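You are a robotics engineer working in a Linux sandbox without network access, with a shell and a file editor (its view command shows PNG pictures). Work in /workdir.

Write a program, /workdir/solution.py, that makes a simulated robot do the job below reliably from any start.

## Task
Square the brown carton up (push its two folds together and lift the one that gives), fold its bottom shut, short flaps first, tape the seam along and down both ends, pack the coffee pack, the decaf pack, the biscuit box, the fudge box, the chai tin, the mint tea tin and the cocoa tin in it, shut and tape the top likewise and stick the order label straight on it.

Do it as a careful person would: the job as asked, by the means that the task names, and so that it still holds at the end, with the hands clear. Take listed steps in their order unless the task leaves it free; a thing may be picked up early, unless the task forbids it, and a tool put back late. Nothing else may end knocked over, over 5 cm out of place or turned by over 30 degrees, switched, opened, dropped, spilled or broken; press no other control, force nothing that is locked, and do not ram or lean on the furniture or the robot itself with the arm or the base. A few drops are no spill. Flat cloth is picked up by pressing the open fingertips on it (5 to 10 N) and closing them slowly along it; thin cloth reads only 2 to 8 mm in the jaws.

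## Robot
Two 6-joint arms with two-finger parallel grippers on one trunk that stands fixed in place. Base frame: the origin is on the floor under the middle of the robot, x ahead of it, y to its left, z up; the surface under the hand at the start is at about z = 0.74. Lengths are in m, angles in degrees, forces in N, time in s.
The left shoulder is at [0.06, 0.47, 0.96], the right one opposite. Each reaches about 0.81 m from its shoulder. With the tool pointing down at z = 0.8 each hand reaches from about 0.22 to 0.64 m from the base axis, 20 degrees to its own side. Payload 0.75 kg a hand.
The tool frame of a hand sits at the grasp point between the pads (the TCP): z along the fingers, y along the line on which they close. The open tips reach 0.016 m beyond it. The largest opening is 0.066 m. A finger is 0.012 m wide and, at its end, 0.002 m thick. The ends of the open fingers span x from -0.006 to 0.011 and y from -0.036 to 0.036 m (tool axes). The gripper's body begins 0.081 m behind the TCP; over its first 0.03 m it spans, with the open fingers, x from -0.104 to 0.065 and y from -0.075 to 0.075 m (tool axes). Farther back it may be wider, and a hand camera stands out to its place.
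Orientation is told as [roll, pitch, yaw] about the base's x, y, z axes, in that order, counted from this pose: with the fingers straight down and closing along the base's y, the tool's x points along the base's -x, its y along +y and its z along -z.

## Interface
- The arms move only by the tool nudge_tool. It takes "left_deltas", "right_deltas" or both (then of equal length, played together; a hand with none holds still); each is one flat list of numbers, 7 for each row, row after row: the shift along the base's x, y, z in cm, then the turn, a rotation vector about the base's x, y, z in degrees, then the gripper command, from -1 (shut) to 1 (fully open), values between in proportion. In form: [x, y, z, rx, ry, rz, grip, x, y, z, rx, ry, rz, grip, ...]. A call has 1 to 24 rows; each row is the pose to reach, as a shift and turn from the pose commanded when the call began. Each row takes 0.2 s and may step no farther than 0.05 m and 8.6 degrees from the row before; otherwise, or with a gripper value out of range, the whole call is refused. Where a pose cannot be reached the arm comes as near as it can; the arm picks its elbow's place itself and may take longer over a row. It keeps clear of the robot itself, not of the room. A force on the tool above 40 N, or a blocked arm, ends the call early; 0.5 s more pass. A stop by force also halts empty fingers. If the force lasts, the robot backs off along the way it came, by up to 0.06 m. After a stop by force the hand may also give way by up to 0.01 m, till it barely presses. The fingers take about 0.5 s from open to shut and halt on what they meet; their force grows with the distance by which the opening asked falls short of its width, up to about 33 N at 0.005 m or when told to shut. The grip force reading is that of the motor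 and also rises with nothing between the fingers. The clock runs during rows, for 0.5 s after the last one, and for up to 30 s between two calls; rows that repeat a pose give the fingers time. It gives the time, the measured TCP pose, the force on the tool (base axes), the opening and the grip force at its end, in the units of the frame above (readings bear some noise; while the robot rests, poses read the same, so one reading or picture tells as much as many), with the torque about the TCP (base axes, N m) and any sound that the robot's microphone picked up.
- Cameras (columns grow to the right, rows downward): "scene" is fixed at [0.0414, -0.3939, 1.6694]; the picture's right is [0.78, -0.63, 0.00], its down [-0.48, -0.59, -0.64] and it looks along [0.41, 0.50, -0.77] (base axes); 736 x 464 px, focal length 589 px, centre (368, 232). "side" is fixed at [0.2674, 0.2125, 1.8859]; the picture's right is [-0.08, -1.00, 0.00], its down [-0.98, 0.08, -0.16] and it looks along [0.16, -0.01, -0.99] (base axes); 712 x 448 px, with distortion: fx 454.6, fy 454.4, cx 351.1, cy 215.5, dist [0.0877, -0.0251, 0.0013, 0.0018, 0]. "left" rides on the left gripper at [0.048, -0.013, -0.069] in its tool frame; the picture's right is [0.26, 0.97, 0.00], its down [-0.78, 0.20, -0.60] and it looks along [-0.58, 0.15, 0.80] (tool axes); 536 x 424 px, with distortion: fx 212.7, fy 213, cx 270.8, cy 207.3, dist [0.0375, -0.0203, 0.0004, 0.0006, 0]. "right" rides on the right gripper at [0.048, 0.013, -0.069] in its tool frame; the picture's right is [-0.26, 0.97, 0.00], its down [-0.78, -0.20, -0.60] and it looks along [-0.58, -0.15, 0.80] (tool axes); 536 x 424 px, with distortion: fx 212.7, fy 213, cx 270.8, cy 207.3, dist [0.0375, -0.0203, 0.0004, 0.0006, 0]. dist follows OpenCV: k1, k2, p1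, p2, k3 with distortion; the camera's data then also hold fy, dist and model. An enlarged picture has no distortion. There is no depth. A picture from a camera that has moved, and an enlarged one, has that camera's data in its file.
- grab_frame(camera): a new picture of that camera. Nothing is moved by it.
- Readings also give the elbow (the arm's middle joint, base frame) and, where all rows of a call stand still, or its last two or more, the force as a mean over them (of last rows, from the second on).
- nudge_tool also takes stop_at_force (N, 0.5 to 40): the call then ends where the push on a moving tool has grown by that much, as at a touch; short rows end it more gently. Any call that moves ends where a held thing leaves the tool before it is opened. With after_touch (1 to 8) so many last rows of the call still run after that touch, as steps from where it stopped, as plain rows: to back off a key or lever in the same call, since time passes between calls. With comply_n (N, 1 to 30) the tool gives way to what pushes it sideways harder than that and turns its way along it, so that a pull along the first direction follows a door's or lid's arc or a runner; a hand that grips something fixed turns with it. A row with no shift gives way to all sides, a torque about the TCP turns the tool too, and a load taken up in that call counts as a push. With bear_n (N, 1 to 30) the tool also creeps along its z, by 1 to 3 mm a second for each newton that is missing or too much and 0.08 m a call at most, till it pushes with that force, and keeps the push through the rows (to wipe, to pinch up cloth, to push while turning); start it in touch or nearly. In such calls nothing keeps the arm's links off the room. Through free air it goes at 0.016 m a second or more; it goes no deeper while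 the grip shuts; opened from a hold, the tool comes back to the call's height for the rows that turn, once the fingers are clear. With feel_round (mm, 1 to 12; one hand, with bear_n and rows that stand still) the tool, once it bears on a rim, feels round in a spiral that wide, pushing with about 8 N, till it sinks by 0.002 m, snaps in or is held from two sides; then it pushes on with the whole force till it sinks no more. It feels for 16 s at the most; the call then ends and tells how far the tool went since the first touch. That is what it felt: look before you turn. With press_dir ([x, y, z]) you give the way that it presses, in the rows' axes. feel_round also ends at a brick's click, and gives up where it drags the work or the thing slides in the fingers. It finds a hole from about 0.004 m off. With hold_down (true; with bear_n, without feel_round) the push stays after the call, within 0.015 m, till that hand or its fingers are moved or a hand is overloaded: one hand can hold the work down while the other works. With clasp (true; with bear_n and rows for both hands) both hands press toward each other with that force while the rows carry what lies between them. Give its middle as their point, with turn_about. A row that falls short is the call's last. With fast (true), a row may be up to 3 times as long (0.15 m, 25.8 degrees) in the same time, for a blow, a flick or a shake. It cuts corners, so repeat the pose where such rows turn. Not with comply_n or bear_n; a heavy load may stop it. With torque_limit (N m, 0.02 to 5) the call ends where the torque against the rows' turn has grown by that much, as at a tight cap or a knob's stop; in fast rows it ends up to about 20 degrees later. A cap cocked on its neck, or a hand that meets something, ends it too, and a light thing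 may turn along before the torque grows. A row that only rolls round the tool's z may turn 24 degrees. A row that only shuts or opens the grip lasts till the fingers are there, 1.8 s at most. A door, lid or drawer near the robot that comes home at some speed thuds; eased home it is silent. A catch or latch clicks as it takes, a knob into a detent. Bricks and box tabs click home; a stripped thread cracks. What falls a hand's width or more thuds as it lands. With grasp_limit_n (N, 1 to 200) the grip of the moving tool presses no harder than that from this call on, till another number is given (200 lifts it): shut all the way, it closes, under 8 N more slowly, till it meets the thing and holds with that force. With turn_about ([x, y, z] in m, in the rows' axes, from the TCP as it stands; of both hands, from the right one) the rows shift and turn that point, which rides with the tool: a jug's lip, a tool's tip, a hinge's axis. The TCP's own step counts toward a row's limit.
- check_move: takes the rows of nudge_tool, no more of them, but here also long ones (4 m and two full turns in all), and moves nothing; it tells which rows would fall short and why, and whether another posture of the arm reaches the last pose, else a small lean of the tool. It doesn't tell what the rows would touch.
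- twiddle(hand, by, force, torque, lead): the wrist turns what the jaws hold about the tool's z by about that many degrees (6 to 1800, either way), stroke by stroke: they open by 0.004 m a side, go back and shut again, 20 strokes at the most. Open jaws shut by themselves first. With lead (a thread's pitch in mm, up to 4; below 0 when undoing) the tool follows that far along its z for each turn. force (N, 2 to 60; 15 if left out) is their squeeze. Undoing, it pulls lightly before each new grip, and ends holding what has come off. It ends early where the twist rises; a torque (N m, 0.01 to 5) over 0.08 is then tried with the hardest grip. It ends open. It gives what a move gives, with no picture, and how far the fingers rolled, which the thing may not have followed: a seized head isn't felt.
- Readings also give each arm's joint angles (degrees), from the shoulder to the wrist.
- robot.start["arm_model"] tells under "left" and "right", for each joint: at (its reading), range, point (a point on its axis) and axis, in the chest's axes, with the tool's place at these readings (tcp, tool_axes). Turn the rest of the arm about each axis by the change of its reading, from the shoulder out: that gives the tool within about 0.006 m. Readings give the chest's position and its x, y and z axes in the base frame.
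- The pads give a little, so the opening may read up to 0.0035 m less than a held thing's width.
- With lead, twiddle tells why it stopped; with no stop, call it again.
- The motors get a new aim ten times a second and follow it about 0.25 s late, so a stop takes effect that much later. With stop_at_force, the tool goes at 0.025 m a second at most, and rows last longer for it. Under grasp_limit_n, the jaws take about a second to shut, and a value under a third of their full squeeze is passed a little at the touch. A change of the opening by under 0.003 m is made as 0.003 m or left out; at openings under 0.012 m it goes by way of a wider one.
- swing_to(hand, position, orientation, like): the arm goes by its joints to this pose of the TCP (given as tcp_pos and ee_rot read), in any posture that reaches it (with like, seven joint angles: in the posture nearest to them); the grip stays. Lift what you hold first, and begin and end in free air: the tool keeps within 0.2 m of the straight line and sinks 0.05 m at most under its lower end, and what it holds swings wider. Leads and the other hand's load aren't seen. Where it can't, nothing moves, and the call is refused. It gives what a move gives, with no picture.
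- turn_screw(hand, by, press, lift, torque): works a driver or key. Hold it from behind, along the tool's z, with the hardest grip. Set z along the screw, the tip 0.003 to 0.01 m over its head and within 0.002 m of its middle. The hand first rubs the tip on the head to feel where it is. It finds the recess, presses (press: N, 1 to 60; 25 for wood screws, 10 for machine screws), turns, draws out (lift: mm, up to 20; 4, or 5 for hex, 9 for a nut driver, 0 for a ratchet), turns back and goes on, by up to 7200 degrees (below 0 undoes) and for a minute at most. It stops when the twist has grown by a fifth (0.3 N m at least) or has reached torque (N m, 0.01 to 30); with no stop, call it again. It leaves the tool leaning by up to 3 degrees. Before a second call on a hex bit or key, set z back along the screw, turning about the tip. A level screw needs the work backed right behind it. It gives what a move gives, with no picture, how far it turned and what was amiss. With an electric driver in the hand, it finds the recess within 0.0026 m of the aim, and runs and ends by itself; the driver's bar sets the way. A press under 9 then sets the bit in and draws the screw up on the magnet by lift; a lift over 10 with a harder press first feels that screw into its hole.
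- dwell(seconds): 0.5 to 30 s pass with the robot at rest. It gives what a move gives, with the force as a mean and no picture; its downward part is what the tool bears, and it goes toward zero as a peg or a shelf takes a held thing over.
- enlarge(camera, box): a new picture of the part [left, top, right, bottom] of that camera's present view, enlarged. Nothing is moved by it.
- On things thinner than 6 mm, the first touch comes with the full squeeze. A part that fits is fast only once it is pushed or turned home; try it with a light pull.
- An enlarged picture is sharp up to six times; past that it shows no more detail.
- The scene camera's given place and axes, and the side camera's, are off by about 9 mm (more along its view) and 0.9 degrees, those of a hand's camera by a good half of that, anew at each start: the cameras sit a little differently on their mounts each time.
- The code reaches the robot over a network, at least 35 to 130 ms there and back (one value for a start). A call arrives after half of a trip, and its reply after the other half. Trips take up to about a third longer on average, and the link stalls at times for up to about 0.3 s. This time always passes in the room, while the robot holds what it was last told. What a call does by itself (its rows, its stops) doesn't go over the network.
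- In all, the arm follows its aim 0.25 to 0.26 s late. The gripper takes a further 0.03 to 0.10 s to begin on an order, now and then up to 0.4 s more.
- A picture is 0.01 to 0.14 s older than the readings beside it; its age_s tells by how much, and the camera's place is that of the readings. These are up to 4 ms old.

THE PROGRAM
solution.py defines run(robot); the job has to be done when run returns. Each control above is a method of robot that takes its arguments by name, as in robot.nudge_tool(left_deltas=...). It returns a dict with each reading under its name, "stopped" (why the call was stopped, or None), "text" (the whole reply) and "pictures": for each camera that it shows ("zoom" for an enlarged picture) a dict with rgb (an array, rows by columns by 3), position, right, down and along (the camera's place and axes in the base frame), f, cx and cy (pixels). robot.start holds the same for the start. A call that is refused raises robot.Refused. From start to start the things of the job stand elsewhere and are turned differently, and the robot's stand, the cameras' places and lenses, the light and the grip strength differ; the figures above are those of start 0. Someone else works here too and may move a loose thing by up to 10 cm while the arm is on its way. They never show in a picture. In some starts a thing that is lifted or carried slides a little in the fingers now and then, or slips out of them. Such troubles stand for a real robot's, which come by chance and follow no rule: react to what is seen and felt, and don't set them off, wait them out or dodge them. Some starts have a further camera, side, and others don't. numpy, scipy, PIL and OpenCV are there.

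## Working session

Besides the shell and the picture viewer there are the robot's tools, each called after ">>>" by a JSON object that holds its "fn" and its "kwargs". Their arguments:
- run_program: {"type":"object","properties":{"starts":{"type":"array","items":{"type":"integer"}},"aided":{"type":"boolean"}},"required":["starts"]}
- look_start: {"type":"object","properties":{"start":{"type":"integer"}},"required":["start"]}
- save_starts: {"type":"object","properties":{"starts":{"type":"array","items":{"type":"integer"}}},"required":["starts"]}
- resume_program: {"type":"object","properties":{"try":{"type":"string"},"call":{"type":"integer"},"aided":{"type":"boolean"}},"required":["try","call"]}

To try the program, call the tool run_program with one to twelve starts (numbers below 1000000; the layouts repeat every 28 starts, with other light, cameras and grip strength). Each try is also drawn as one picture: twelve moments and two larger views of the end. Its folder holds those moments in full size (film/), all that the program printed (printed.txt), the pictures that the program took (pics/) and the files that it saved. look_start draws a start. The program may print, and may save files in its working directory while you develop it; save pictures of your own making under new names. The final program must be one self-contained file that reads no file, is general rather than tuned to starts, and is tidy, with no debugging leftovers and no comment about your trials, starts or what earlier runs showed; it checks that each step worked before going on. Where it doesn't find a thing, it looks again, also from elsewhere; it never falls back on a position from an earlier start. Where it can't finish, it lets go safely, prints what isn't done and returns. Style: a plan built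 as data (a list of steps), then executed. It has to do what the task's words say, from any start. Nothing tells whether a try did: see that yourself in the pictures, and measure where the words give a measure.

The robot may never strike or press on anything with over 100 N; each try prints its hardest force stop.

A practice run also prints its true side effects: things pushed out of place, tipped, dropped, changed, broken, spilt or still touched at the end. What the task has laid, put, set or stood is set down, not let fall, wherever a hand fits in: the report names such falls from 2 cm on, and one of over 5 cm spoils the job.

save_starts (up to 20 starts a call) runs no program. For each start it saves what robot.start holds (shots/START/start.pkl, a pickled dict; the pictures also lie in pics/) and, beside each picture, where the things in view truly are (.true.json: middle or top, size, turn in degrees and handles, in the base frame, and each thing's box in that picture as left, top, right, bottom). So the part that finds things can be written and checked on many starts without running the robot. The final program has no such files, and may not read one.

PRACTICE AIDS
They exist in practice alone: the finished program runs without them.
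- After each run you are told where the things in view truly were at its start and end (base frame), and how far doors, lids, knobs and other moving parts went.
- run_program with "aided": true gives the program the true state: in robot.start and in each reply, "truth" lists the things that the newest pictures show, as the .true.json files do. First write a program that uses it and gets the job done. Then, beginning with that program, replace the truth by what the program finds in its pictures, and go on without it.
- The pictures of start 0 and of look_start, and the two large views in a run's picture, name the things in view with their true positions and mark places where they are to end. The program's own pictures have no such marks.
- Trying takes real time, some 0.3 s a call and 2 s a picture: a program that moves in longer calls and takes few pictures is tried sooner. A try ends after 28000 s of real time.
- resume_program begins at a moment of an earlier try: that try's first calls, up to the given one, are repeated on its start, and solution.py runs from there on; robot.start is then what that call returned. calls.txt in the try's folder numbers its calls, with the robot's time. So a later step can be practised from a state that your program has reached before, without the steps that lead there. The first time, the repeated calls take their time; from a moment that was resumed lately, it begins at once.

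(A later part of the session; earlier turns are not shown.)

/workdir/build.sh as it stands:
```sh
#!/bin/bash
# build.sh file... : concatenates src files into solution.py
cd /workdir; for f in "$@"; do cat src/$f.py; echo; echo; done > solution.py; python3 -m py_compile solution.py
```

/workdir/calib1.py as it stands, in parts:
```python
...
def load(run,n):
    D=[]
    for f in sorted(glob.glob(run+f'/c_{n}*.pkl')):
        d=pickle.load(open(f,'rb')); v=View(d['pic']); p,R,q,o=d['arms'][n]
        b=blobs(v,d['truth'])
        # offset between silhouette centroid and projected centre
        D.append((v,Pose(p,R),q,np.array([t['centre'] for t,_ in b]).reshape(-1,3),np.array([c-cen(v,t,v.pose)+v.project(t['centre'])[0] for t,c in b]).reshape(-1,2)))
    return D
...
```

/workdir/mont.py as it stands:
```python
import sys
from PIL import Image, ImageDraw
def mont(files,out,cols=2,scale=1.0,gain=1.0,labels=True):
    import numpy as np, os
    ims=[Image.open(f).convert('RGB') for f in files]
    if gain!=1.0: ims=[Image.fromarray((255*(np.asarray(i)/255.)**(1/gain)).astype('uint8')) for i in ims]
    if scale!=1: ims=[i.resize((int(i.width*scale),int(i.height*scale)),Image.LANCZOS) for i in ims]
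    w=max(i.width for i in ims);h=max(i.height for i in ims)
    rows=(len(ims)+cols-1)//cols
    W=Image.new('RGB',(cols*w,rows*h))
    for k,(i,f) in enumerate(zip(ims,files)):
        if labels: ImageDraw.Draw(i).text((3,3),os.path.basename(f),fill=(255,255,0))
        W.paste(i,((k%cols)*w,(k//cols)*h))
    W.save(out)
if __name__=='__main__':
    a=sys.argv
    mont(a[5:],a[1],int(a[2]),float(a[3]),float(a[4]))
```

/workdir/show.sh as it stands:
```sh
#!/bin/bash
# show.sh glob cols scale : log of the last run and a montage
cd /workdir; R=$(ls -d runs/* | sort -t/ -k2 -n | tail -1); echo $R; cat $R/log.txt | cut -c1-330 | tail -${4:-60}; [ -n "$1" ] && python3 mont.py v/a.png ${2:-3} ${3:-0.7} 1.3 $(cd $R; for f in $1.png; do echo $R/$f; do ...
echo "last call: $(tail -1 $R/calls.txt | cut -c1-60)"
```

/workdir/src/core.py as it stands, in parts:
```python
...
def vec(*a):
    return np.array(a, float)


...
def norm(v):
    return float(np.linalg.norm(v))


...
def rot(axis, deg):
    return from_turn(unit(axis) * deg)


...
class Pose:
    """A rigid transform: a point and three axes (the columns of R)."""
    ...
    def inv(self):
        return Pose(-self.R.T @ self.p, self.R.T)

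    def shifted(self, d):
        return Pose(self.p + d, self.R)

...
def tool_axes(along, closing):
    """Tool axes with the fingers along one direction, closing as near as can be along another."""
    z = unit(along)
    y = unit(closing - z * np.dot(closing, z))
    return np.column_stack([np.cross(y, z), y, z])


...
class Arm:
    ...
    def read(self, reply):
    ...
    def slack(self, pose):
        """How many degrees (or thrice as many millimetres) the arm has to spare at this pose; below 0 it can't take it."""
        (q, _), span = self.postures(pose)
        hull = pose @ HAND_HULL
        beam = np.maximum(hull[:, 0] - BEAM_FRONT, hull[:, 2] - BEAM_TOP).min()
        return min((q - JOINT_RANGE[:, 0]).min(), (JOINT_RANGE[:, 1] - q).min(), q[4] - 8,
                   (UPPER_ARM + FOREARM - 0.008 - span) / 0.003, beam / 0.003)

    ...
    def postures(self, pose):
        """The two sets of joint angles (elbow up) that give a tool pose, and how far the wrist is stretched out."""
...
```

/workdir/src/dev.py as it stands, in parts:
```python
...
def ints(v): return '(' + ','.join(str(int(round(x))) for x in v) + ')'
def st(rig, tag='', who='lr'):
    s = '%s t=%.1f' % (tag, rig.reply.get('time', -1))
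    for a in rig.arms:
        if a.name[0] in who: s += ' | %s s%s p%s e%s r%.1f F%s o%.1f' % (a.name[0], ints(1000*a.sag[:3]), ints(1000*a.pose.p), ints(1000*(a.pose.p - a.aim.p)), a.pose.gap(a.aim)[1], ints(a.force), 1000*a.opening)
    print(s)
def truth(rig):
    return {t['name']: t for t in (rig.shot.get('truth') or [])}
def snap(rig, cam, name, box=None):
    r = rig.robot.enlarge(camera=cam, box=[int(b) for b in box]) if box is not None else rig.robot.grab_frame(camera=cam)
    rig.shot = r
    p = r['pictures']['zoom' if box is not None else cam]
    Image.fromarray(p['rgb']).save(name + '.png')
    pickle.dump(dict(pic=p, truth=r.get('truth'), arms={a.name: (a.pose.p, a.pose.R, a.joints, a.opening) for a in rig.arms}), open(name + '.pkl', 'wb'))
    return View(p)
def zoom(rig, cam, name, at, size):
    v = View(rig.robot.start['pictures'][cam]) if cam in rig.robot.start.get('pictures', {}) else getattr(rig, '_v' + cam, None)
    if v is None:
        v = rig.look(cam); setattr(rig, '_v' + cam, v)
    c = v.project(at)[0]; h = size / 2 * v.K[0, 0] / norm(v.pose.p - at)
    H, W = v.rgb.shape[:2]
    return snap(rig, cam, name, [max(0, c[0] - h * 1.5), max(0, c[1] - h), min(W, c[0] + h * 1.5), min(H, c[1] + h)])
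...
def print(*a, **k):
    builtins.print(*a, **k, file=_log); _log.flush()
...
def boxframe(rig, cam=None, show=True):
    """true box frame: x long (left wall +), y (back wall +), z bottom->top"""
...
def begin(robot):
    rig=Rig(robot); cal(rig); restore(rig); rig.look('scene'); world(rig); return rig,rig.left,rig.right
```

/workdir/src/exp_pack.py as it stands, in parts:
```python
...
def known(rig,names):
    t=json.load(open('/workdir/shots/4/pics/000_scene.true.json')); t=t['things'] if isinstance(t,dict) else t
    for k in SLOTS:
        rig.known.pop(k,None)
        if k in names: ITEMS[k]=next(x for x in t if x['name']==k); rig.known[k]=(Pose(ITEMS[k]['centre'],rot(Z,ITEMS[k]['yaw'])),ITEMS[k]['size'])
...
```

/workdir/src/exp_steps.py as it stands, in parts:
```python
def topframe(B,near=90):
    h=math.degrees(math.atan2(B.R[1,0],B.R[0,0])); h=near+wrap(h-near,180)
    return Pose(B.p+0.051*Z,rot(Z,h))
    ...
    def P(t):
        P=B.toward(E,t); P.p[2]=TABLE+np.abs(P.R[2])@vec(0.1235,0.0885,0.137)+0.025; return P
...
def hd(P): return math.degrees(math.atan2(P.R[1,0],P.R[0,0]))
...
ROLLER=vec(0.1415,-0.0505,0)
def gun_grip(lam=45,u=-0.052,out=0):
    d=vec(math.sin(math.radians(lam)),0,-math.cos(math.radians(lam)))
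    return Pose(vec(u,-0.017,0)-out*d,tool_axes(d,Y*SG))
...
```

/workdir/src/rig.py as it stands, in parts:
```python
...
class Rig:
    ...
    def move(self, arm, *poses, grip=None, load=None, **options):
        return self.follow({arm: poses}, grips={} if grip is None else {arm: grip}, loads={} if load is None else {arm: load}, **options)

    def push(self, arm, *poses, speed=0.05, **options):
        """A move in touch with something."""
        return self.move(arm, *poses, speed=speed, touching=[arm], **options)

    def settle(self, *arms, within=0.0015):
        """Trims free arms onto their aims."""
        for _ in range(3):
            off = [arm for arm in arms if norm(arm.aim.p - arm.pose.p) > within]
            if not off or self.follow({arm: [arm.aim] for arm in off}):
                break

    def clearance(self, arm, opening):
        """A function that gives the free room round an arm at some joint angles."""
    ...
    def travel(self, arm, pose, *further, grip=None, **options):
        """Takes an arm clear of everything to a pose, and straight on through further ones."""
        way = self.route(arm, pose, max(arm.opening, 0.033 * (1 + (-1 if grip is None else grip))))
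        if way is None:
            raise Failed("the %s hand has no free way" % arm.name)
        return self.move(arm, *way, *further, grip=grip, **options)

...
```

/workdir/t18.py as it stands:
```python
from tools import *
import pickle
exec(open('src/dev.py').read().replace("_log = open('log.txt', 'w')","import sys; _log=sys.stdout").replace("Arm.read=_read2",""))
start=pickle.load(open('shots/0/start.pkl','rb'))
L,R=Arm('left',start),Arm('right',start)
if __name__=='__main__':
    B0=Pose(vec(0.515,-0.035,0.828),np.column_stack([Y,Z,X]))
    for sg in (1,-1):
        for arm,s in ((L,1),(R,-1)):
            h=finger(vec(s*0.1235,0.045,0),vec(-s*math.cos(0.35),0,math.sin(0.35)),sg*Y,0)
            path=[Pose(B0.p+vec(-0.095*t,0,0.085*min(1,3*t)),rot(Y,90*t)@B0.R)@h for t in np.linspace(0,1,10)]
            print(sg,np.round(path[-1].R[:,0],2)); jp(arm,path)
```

```bash
cd /workdir && ./show.sh 'a[0-3]' 4 0.55 100 | cut -c1-120
```

```text
runs/109_start4
    B(396,-49,792) hd-21.5 up(0,0,100) phi89.1 res0.7 backT=90 frontT=90 leftB=90 leftT=90 rightT=90
at gun t=871.5 | r s(1,-3,-4) p(366,-550,769) e(1,2,0) r0.4 F(-1,1,5) o52.4
gripped t=873.1 | r s(1,-3,-4) p(367,-551,769) e(2,0,0) r0.5 F(-1,1,1) o21.7
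      gun (414,-527,769) 9.0 0 model (415,-526,769) (0,0,9)
lifted t=874.8 | r s(1,-3,-4) p(363,-551,850) e(-2,0,1) r0.3 F(0,0,-10) o21.7
      gun (410,-527,851) 9.0 0 model (411,-526,850) (0,0,10)
   behind roller (148,-4,-51) tilt 0.4 skew -0.2 pitch 76 F (2,4,-2) o21.7
   135 -50 e0.0 roller (130,2,-54) tilt 0.3 skew 0.4 pitch 76 F (6,-1,11) o21.8
   135 -50 e0.9 roller (125,-1,-55) tilt 0.8 skew 0.9 pitch 77 F (5,-3,10) o22.2
   135 -44 e2.6 roller (120,-3,-54) tilt 1.5 skew 1.0 pitch 77 F (5,-5,8) o22.7
   135 -38 e4.1 roller (118,2,-41) tilt 1.4 skew 1.6 pitch 76 F (6,-5,8) o22.7
   135 -32 e5.3 roller (118,0,-33) tilt 1.8 skew 2.2 pitch 75 F (7,-4,7) o22.7
   135 -26 e5.8 roller (119,2,-26) tilt 1.7 skew 2.9 pitch 74 F (7,-6,8) o22.7
   135 -20 e6.0 roller (119,1,-18) tilt 1.6 skew 3.3 pitch 73 F (10,-2,4) o22.7
   135 -14 e5.2 roller (119,-1,-13) tilt 1.9 skew 2.9 pitch 72 F (6,-8,8) o22.7
   135 -8 e6.0 roller (119,-1,-9) tilt 2.0 skew 2.9 pitch 71 F (8,-5,5) o22.7
   135 18 e6.1 roller (78,17,19) tilt 0.2 skew 2.8 pitch 70 F (3,4,0) o21.7
   110 18 e2.0 roller (111,-1,15) tilt 0.8 skew -0.4 pitch 62 F (4,6,-3) o21.7
   108 16 e2.0 roller (108,2,15) tilt 0.5 skew -0.3 pitch 60 F (2,6,-1) o21.7
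   108 12 e2.0 roller (109,-1,15) tilt 0.7 skew 0.4 pitch 59 F (1,4,9) o21.7
   100 12 e1.8 roller (106,-4,14) tilt 1.2 skew 0.8 pitch 57 F (3,5,5) o21.7
   90 12 e3.6 roller (96,-5,14) tilt 1.6 skew 0.6 pitch 55 F (1,1,10) o21.7
   80 12 e3.3 roller (80,0,14) tilt 1.4 skew 0.4 pitch 55 F (0,1,9) o21.7
   70 12 e3.1 roller (71,0,14) tilt 1.5 skew 0.3 pitch 53 F (1,1,9) o21.7
   60 12 e3.2 roller (63,0,14) tilt 1.9 skew 0.9 pitch 52 F (1,2,10) o21.7
   50 12 e2.6 roller (49,-1,13) tilt 1.7 skew 0.4 pitch 51 F (0,2,10) o21.7
   40 12 e2.0 roller (38,1,13) tilt 1.7 skew 0.4 pitch 50 F (0,0,9) o21.7
   mid roller (38,1,13) tilt 1.7 skew 0.4 pitch 50 F (0,0,9) o21.7
    B(395,-49,792) hd-21.5 up(0,0,100) phi89.1 res0.7 backT=90 frontB=90 frontT=53 leftB=90 leftT=90 rightT=90
   20 12 e2.1 roller (24,-2,12) tilt 1.8 skew 0.1 pitch 48 F (2,0,8) o21.7
   0 12 e2.8 roller (-2,0,12) tilt 2.1 skew 0.5 pitch 46 F (1,-2,8) o21.8
   -20 12 e3.3 roller (-21,1,11) tilt 2.1 skew 0.3 pitch 43 F (0,-2,9) o21.8
   -40 12 e3.4 roller (-41,0,11) tilt 2.2 skew 0.4 pitch 41 F (1,-2,8) o21.8
   -60 12 e3.8 roller (-53,-5,9) tilt 2.4 skew -1.0 pitch 39 F (4,-2,5) o22.0
   -80 12 e5.7 roller (-92,0,6) tilt 2.5 skew 0.2 pitch 38 F (1,-2,7) o22.4
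   -100 12 e6.6 roller (-101,-1,6) tilt 2.7 skew -0.2 pitch 35 F (3,-2,7) o22.4
   -115 12 e7.6 roller (-115,-1,5) tilt 2.9 skew -0.3 pitch 34 F (3,-2,9) o22.4
   end roller (-115,-1,5) tilt 2.9 skew -0.3 pitch 34 F (3,-2,9) o22.4
   -145 12 e7.5 roller (-155,-1,-7) tilt 1.3 skew -1.5 pitch 34 F (2,-5,1) o21.7
   -146 4 e0.0 roller (-142,1,4) tilt -0.1 skew -0.0 pitch 30 F (-1,2,1) o21.7
   -145 -8 e0.0 roller (-144,0,-1) tilt -0.8 skew -0.2 pitch 29 F (1,1,1) o21.7
   -135 -8 e0.0 roller (-134,5,-1) tilt -1.3 skew 0.3 pitch 28 F (-10,3,3) o21.8
   -135 -8 e-0.8 roller (-134,5,-1) tilt -1.6 skew 0.6 pitch 28 F (-9,4,5) o21.8
   -135 -14 e-1.2 roller (-135,3,-2) tilt -1.4 skew 1.8 pitch 27 F (-8,3,8) o21.8
   -135 -20 e-1.1 roller (-137,3,-7) tilt -0.6 skew 3.2 pitch 25 F (-11,1,12) o21.7
   -135 -26 e-2.5 roller (-141,2,-15) tilt 0.3 skew 4.2 pitch 24 F (-10,1,14) o21.8
   -135 -32 e-3.6 roller (-145,2,-26) tilt 0.4 skew 4.9 pitch 23 F (-11,1,15) o22.7
   -135 -38 e-5.2 roller (-146,3,-30) tilt 1.0 skew 5.9 pitch 22 F (-10,1,16) o23.4
   -135 -44 e-6.0 roller (-147,5,-35) tilt 1.8 skew 7.1 pitch 21 F (-10,4,18) o24.1
   -135 -44 e-7.0 roller (-154,6,-35) tilt 1.5 skew 9.4 pitch 28 F (-8,3,19) o24.6
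   -135 -44 e-8.6 roller (-159,7,-37) tilt 1.1 skew 11.4 pitch 34 F (-8,5,22) o25.4
   -135 -44 e-10.1 roller (-165,7,-37) tilt 0.4 skew 13.2 pitch 40 F (-9,3,28) o26.4
  >> t=939.6 stopped in row 1 (right hand): the arm was blocked; the commanded pose is now the measured one
STOP t=939.6 | l s(4,-3,4) p(406,30,858) e(0,0,0) r0.0 F(-3,3,5) o65.5 | r s(0,-1,4) p(117,38,957) e(0,0,0) r0.0 F(0,0,0
    box ([0.365, -0.13, 0.792], 159.0, 90) backT=85.5 backW=90.9 frontB=90.0 frontT=53.4 leftB=89.7 leftT=89.4 leftW=89.
last call: 578 939.7 s grab_frame
```

```bash
cd /workdir && python3 mont.py v/a.png 2 1.0 1.5 runs/109_start4/a[0-2].png runs/108_start4/a3.png
```

```text
(no output)
```

View /workdir/v/a.png

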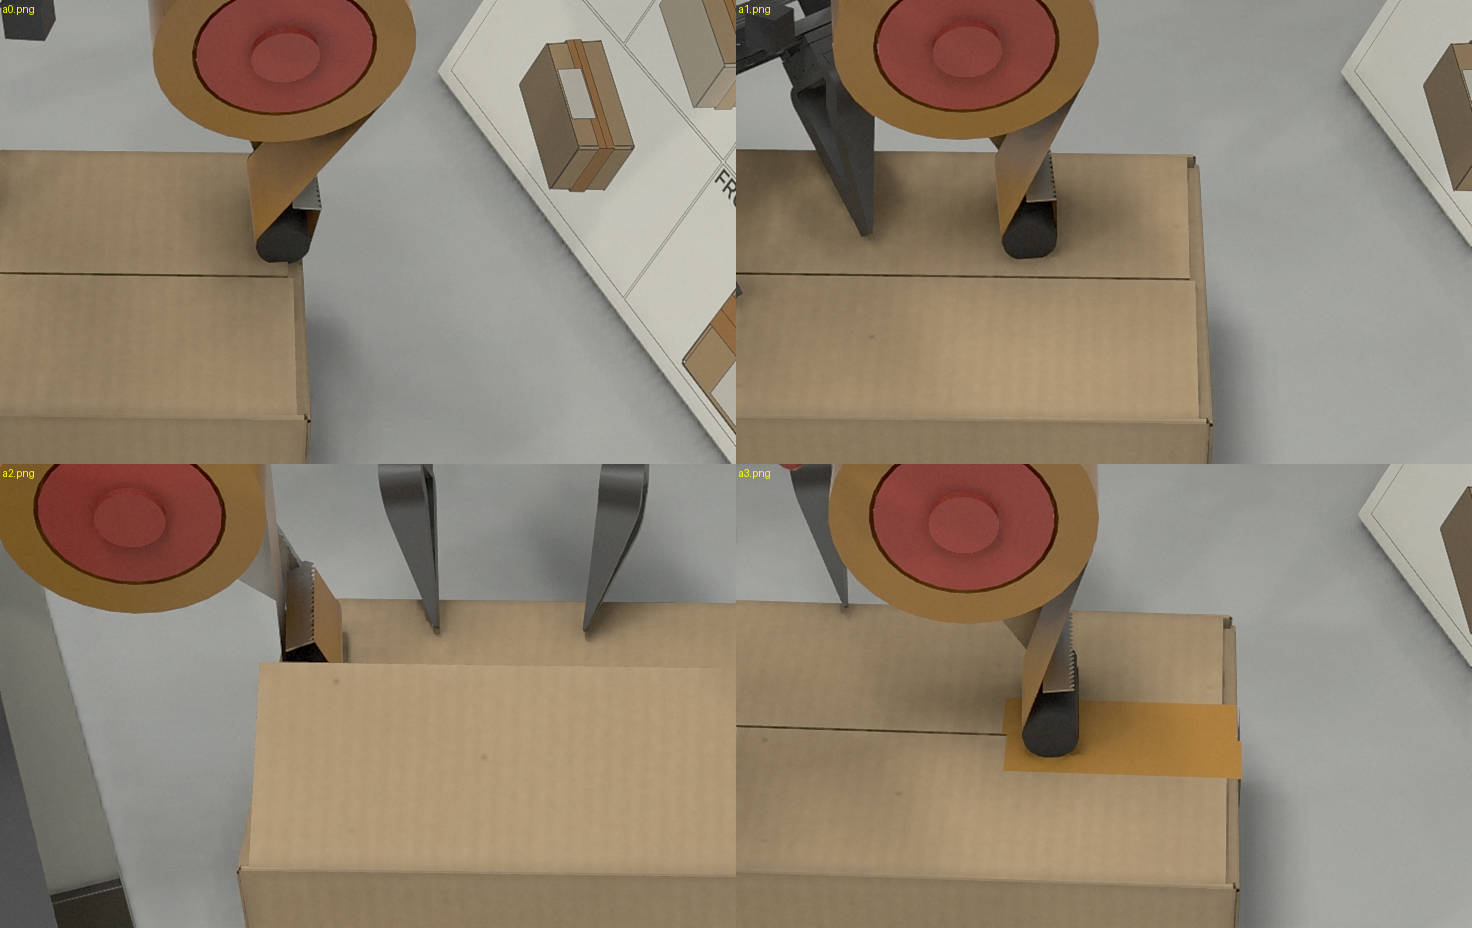

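```bash
cd /workdir && cat > t28.py <<'E'
from t18 import *
import glob
exec(open('src/exp_steps.py').read())
g=gun_grip()
for run in ('081','100','102','105','106','107','108','109'):
  for f in sorted(glob.glob('runs/%s_start4/a?.pkl'%run))[:4]:
    d=pickle.load(open(f,'rb')); t=[x for x in d['truth'] or [] if 'gun' in x['name']]
    if not t: continue
    t=t[0]; p,Rm,q,o=d['arms']['right']; P=Pose(p,Rm)@g.inv()
    if norm(P.p-t['centre'])>0.05: continue
    T=rot(Z,-21.5)
    print(f[5:8],f[-6:-4],'d',ints(1000*T.T@(t['centre']-P.p)),'yaw',t['yaw'],'model %.1f'%math.degrees(math.atan2(P.R[1,0],P.R[0,0])),'tilt',t['tilt'],'model %.1f'%math.degrees(math.acos(P.R[2,2])),'pitch %.0f'%math.degrees(math.asin(-P.R[2,0])),'foot %.0f'%(1000*(t['foot_top_z'][0]-(P@ROLLER)[2]+0.012)),'o%.1f'%(1000*o),ints(q))
print(t)
E
python3 t28.py
```

```text
081 a0 d (1,0,-4) yaw -16.0 model -15.9 tilt 89 model 89.2 pitch 59 foot -9 o21.7 (42,9,81,9,39,-51)
081 a1 d (1,2,-3) yaw -17.0 model -16.1 tilt 88 model 88.2 pitch 33 foot -6 o21.7 (95,5,104,-70,58,29)
081 a2 d (1,1,-3) yaw -15.0 model -14.5 tilt 92 model 91.5 pitch 30 foot -7 o21.7 (101,10,104,-77,64,38)
081 a3 d (1,1,2) yaw -16.0 model -16.5 tilt 90 model 88.6 pitch 21 foot 12 o23.0 (97,13,109,-86,64,41)
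100 a0 d (1,0,-3) yaw -18.0 model -22.8 tilt 91 model 89.5 pitch 76 foot -6 o21.7 (34,22,88,33,30,-63)
100 a1 d (0,2,-1) yaw -21.0 model -22.9 tilt 89 model 88.1 pitch 34 foot -0 o22.0 (97,22,97,-74,62,43)
102 a0 d (0,2,-5) yaw -20.0 model -21.4 tilt 92 model 90.9 pitch 30 foot -12 o21.7 (101,30,94,-78,68,49)
102 a1 d (0,2,-5) yaw -20.0 model -21.3 tilt 92 model 91.0 pitch 30 foot -13 o21.8 (101,31,94,-79,68,50)
102 a2 d (0,2,-6) yaw -20.0 model -21.3 tilt 92 model 91.1 pitch 30 foot -14 o21.8 (101,32,94,-79,68,52)
102 a3 d (1,2,-6) yaw -19.0 model -21.3 tilt 92 model 91.1 pitch 30 foot -13 o21.8 (101,33,95,-80,67,54)
105 a0 d (1,5,-5) yaw -1.0 model -23.4 tilt 95 model 89.2 pitch 76 foot -10 o21.8 (35,20,86,30,34,-60)
105 a1 d (3,8,-2) yaw -14.0 model -22.9 tilt 93 model 87.8 pitch 34 foot -1 o22.2 (97,22,97,-73,62,42)
106 a0 d (-1,1,2) yaw -13.0 model -26.9 tilt 92 model 88.7 pitch 75 foot -2 o21.7 (34,21,90,30,29,-61)
106 a1 d (-2,2,2) yaw -15.0 model -24.7 tilt 92 model 88.8 pitch 68 foot -2 o21.7 (40,14,91,13,29,-47)
107 a0 d (-4,-1,2) yaw -22.0 model -21.6 tilt 90 model 89.9 pitch 55 foot -2 o21.7 (50,0,110,-29,20,-10)
107 a1 d (-5,-1,1) yaw -22.0 model -21.9 tilt 90 model 89.9 pitch 37 foot -2 o21.7 (97,11,111,-75,60,49)
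107 a2 d (-4,0,0) yaw -22.0 model -21.8 tilt 90 model 89.8 pitch 37 foot -4 o21.7 (97,12,110,-75,60,49)
108 a0 d (1,2,-2) yaw -21.0 model -24.6 tilt 90 model 88.2 pitch 59 foot -6 o21.7 (47,10,96,-13,24,-25)
108 a1 d (2,2,0) yaw -20.0 model -22.6 tilt 90 model 88.6 pitch 55 foot -0 o22.7 (58,7,103,-40,25,4)
108 a2 d (2,3,0) yaw -20.0 model -22.2 tilt 90 model 88.9 pitch 50 foot 1 o22.7 (67,7,106,-59,31,25)
108 a3 d (2,3,1) yaw -20.0 model -22.3 tilt 90 model 88.6 pitch 50 foot 1 o22.7 (67,7,106,-60,31,25)
109 a0 d (1,12,-3) yaw -4.0 model -22.2 tilt 98 model 89.3 pitch 59 foot -10 o21.7 (49,9,96,-15,24,-22)
109 a1 d (1,12,-3) yaw -8.0 model -23.1 tilt 96 model 88.3 pitch 50 foot -8 o21.7 (66,8,103,-56,32,20)
109 a2 d (2,12,0) yaw -12.0 model -23.7 tilt 93 model 87.1 pitch 34 foot 1 o22.4 (97,24,94,-72,63,40)
109 a9 d (-1,13,5) yaw -1.0 model -8.3 tilt 82 model 89.0 pitch 39 foot 13 o26.0 (99,18,109,-82,49,53)
{'name': 'red tape gun', 'centre': [0.172, 0.043, 0.943], 'size': [0.307, 0.125, 0.058], 'yaw': -1.0, 'tilt': 82, 'foot_top_z': [0.811, 1.074], 'handles': [[0.082, 0.042, 0.972]]}
```

```bash
cd /workdir && ls runs/109_start4/pics runs/106_start4/pics | tr '\n' ' '; python3 mont.py v/a.png 3 1.0 1.4 $(ls runs/106_start4/pics/*right.png | tail -3)
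```

```text
runs/106_start4/pics: 590_scene.json 590_scene.png 591_scene.json 591_scene.png 592_scene.json 592_scene.png 598_right.json 598_right.png 600_right.json 600_right.png 605_right.json 605_right.png 607_right.json 607_right.png 612_zoom.json 612_zoom.png 615_zoom.json 615_zoom.png  runs/109_start4/pics: 590_scene.json 590_scene.png 591_scene.json 591_scene.png 592_scene.json 592_scene.png 598_right.json 598_right.png 600_right.json 600_right.png 617_zoom.json 617_zoom.png 626_zoom.json 626_zoom.png 629_scene.json 629_scene.png 638_zoom.json 638_zoom.png 654_scene.json 654_scene.png 
```

View /workdir/v/a.png

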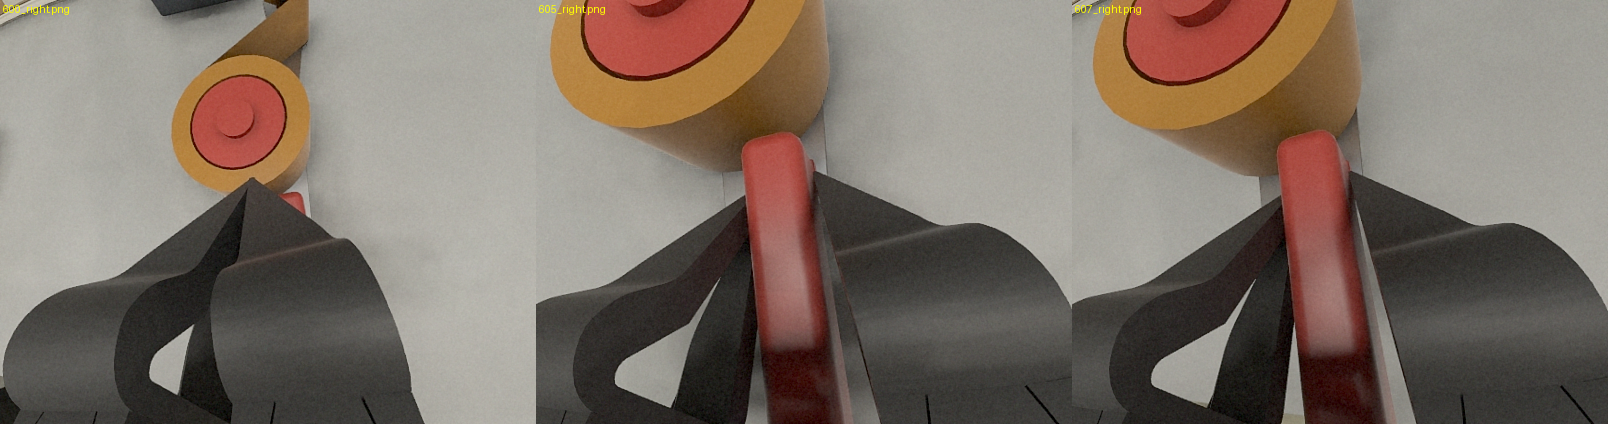

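```bash
cd /workdir && cat > src/exp_label.py <<'E'
def label_grip(tilt,skew,g,depth=0.016):
    """tool pose in the label's frame: x from its free end inward"""
    Rm=rot(Y,tilt)@rot(Z,skew)@tool_axes(X,Z*g)
    return Pose(vec(-0.057+depth,0,0)-Rm@vec(0.0025,0,0.016),Rm)
E
cat > src/exp.py <<'E'
START=4
def experiment(robot):
    rig,L,R=begin(robot); known(rig,[])
    B=boxframe(rig,'scene'); rig.box=(B,(0.25,0.18,0.11)); T=topframe(B,0).shifted(0.002*Z); h=hd(T)
    P=Pose(vec(0.645,-0.47,0.815)); E=T@Pose(vec(0,-0.044,0))
    rig.known['gun']=(Pose(vec(0.416,-0.526,0.769),rot(Z,9)),(0.307,0.125,0.058)); rig.known.pop('order label',None); rig.known.pop('red tape gun',None); print(rig.known.keys())
    room=rig.clearance(R,0.03); opts=[]
    for tilt in (35,):
        for skew in (-30,-20,-10,0,10,20,30):
            for g in (1,-1):
                G=label_grip(tilt,skew,g); s=[R.slack(P@G),R.slack((P@G).shifted(-0.04*X)),R.slack((P@G).shifted(0.05*Z-0.08*X)),R.slack(E@G)]
                print(skew,g,np.round(s),ints(R.postures(P@G)[0][0]),ints(R.postures(E@G)[0][0]),'room %.0f %.0f'%(1000*room(R.postures(P@G)[0][0]),1000*room(R.postures(E@G)[0][0])))
                opts.append((min(min(s),12)-abs(skew)/10,G))
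    G=max(opts,key=lambda o:o[0])[1]; KEEP['G']=(G.p,G.R)
    def info(tag,name):
        st(rig,tag,'r'); zoom(rig,'scene',name,R.pose.p+0.03*X,0.16); t=truth(rig).get('order label'); print('    ',t); 
    rig.travel(R,(P@G).shifted(-0.04*X+0.02*Z),(P@G).shifted(-0.035*X),grip=-0.1); rig.settle(R); info('before','a0'); snap(rig,'right','a1')
    rig.move(R,P@G,speed=0.05); rig.settle(R); info('at','a2')
    rig.push(R,R.aim,grip=-1,hold=4); info('gripped','a3'); snap(rig,'right','a4')
    rig.push(R,R.aim.shifted(-0.02*X+0.015*Z)); info('pull','a5')
    rig.push(R,R.aim.shifted(-0.05*X+0.04*Z)); info('pull','a6')
    rig.push(R,R.aim.shifted(-0.02*X+0.06*Z)); info('pull','a7'); snap(rig,'right','a8')
E
./build.sh core see calib rig dev exp_steps exp_pack exp_close exp_f exp_label exp
```

```text
(no output)
```

>>> {"fn": "resume_program", "kwargs": {"try": "100_start4", "call": 565, "aided": true}}

```text
start 4: the program ran to its end; ended at 984 s after 24 calls; force stops 0; side effects: tp label is still touched; picture: runs/110_start4/film.png
truly, at the start (base frame, m): brown carton middle [0.4, -0.085, 0.742], turned -90.0 degrees; coffee pack middle [0.304, 0.172, 0.757], turned -114.0 degrees; brown carton inside top [0.355, -0.085, 0.828], turned -90.0 degrees; decaf pack middle [0.42, 0.333, 0.757], turned 74.0 degrees; biscuit box middle [0.461, 0.151, 0.755], turned 24.0 degrees; fudge box middle [0.603, -0.041, 0.754], turned -148.0 degrees; chai tin middle [0.575, 0.096, 0.758], turned 164.0 degrees; mint tea tin middle [0.5, 0.245, 0.758], turned 106.0 degrees; cocoa tin middle [0.618, 0.211, 0.758], turned 14.0 degrees; order label middle [0.645, -0.47, 0.815], turned -90.0 degrees; brown carton left bottom flap middle [0.31, -0.05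, 0.749], turned to 0.0 degrees (shut 90.0, open 0.0); brown carton front bottom flap middle [0.306, -0.085, 0.742], turned to 0.0 degrees (shut 90.0, open 0.0); brown carton left wall middle [0.4, -0.05, 0.749], turned to 2.0 degrees (shut 90.0, open 0.0); brown carton back bottom flap middle [0.306, -0.255, 0.752], turned to 0.0 degrees (shut 90.0, open 0.0); brown carton back wall middle [0.4, -0.255, 0.752], turned to 178.0 degrees (shut 90.0, open 0.0); brown carton left top flap middle [0.49, -0.05, 0.749], turned to 0.0 degrees (shut 90.0, open 0.0)
truly, at the end (base frame, m): brown carton middle [0.365, -0.13, 0.792], turned 158.0 degrees; order label middle [0.543, -0.468, 0.903], turned -89.0 degrees; red tape gun middle [0.411, -0.526, 0.769], turned 8.0 degrees; label feeder middle [0.671, -0.47, 0.777], turned -90.0 degrees; brown carton right top flap middle [0.322, -0.019, 0.839], turned to 90.0 degrees (shut 90.0, open 0.0); brown carton back wall middle [0.426, 0.033, 0.792], turned to 90.9 degrees (shut 90.0, open 0.0); brown carton back top flap middle [0.41, -0.008, 0.843], turned to 90.3 degrees (shut 90.0, open 0.0); brown carton right wall middle [0.282, -0.004, 0.792], turned to 89.1 degrees (shut 90.0, open 0.0); brown carton left wall middle [0.509, -0.093, 0.792], turned to 89.1 degrees (shut 90.0, open 0.0); brown carton left top flap middle [0.468, -0.078, 0.839], turned to 90.0 degrees (shut 90.0, open 0.0); brown carton front top flap middle [0.38, -0.09, 0.843], turned to 90.2 degrees (shut 90.0, open 0.0)
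truly, parts that move: brown carton left bottom flap turns from 90 (shut) to 0 (open) degrees: 0 at the start, 0 to 0 on the way, 0 at the end; brown carton front bottom flap turns from 90 (shut) to 0 (open) degrees: 0 at the start, 0 to 0 on the way, 0 at the end; brown carton left wall turns from 90 (shut) to 0 (open) degrees: 2 at the start, 2 to 89.1 on the way, 89.1 at the end; brown carton back bottom flap turns from 90 (shut) to 0 (open) degrees: 0 at the start, 0 to 0 on the way, 0 at the end; brown carton back wall turns from 90 (shut) to 0 (open) degrees: 178 at the start, 90.9 to 178 on the way, 90.9 at the end; brown carton left top flap turns from 90 (shut) to 0 (open) degrees: 0 at the start, 0 to 90 on the way, 90 at the end; brown carton right top flap turns from 90 (shut) to 0 (open) degrees: 90 at the start, 90 to 90 on the way, 90 at the end; brown carton back top flap turns from 90 (shut) to 0 (open) degrees: 90.3 at the start, 90.3 to 90.3 on the way, 90.3 at the end
```

```bash
cd /workdir && ./show.sh 'a[0-8]' 3 0.7 100 | cut -c1-200
```

```text
runs/110_start4
no state 206.858
    B(396,-48,792) hd-21.5 up(0,0,100) phi89.1 res0.3 backT=90 frontT=90 leftT=90 rightT=90
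dict_keys(['label feeder', 'gun'])
-30 1 [24. 31. 26.  7.] (15,37,107,-103,43,-151) (72,62,46,-46,111,-162) room 8 -19
-30 -1 [33. 37. 38.  5.] (16,37,106,-102,44,29) (72,64,43,-47,112,17) room 7 -19
-20 1 [25. 29. 27. 17.] (11,33,112,-119,33,-140) (74,53,63,-48,98,-156) room 8 -18
-20 -1 [25. 29. 27. 16.] (11,33,112,-118,33,40) (74,54,61,-48,98,23) room 8 -18
-10 1 [17. 22. 18. 14.] (5,31,116,-144,25,-120) (75,45,77,-52,85,-150) room 7 -18
-10 -1 [17. 22. 18. 15.] (6,31,115,-143,25,59) (75,46,75,-52,86,29) room 7 -18
0 1 [-4. -4. -4. 12.] (0,30,117,179,22,-89) (76,39,89,-58,74,-144) room 7 -18
0 -1 [-4. -4. -4. 13.] (0,30,117,-179,22,89) (76,40,87,-57,75,35) room 7 -18
10 1 [17. 22. 18. 11.] (-6,31,115,143,25,-59) (76,34,100,-66,64,-136) room 7 -18
10 -1 [17. 22. 18. 11.] (-5,31,116,144,25,120) (76,35,98,-66,64,43) room 7 -18
20 1 [25. 29. 27. 11.] (-11,33,112,118,33,-40) (76,30,109,-79,55,-126) room 6 -18
20 -1 [25. 29. 27. 11.] (-11,33,112,119,33,140) (76,31,108,-78,56,53) room 6 -18
30 1 [33. 37. 38. 11.] (-16,37,106,102,44,-29) (74,28,118,-95,49,-111) room 2 -19
30 -1 [24. 31. 26. 11.] (-15,37,107,103,43,151) (74,28,117,-94,49,68) room 3 -19
before t=971.4 | r s(0,2,9) p(556,-469,824) e(0,0,0) r0.2 F(5,1,-6) o29.6
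     {'name': 'order label', 'centre': [0.645, -0.47, 0.815], 'size': [0.076, 0.114, 0.0], 'yaw': -90.0, 'tilt': 0, 'foot_top_z': [0.814, 0.816]}
at t=974.4 | r s(1,4,8) p(591,-470,824) e(1,0,0) r0.4 F(-5,-1,3) o29.6
     {'name': 'order label', 'centre': [0.645, -0.47, 0.815], 'size': [0.076, 0.114, 0.0], 'yaw': -90.0, 'tilt': 0, 'foot_top_z': [0.814, 0.816]}
gripped t=976.4 | r s(1,4,8) p(597,-470,836) e(6,0,12) r1.9 F(-12,0,14) o0.1
     {'name': 'order label', 'centre': [0.649, -0.469, 0.825], 'size': [0.076, 0.114, 0.0], 'yaw': -89.0, 'tilt': 0, 'foot_top_z': [0.815, 0.836]}
pull t=978.2 | r s(1,4,8) p(572,-471,841) e(2,-1,2) r0.6 F(6,0,-4) o0.0
     {'name': 'order label', 'centre': [0.624, -0.471, 0.828], 'size': [0.076, 0.114, 0.0], 'yaw': -90.0, 'tilt': 5, 'foot_top_z': [0.815, 0.84]}
pull t=980.6 | r s(1,4,8) p(522,-469,881) e(1,1,2) r0.3 F(6,0,-5) o0.0
     {'name': 'order label', 'centre': [0.568, -0.468, 0.848], 'size': [0.076, 0.114, 0.0], 'yaw': -90.0, 'tilt': 36, 'foot_top_z': [0.815, 0.88]}
pull t=983.0 | r s(1,4,8) p(503,-469,943) e(2,1,4) r0.6 F(6,0,-3) o0.0
     {'name': 'order label', 'centre': [0.543, -0.468, 0.903], 'size': [0.076, 0.114, 0.0], 'yaw': -89.0, 'tilt': 46, 'foot_top_z': [0.864, 0.943]}
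last call: 589 983.5 s grab_frame
```

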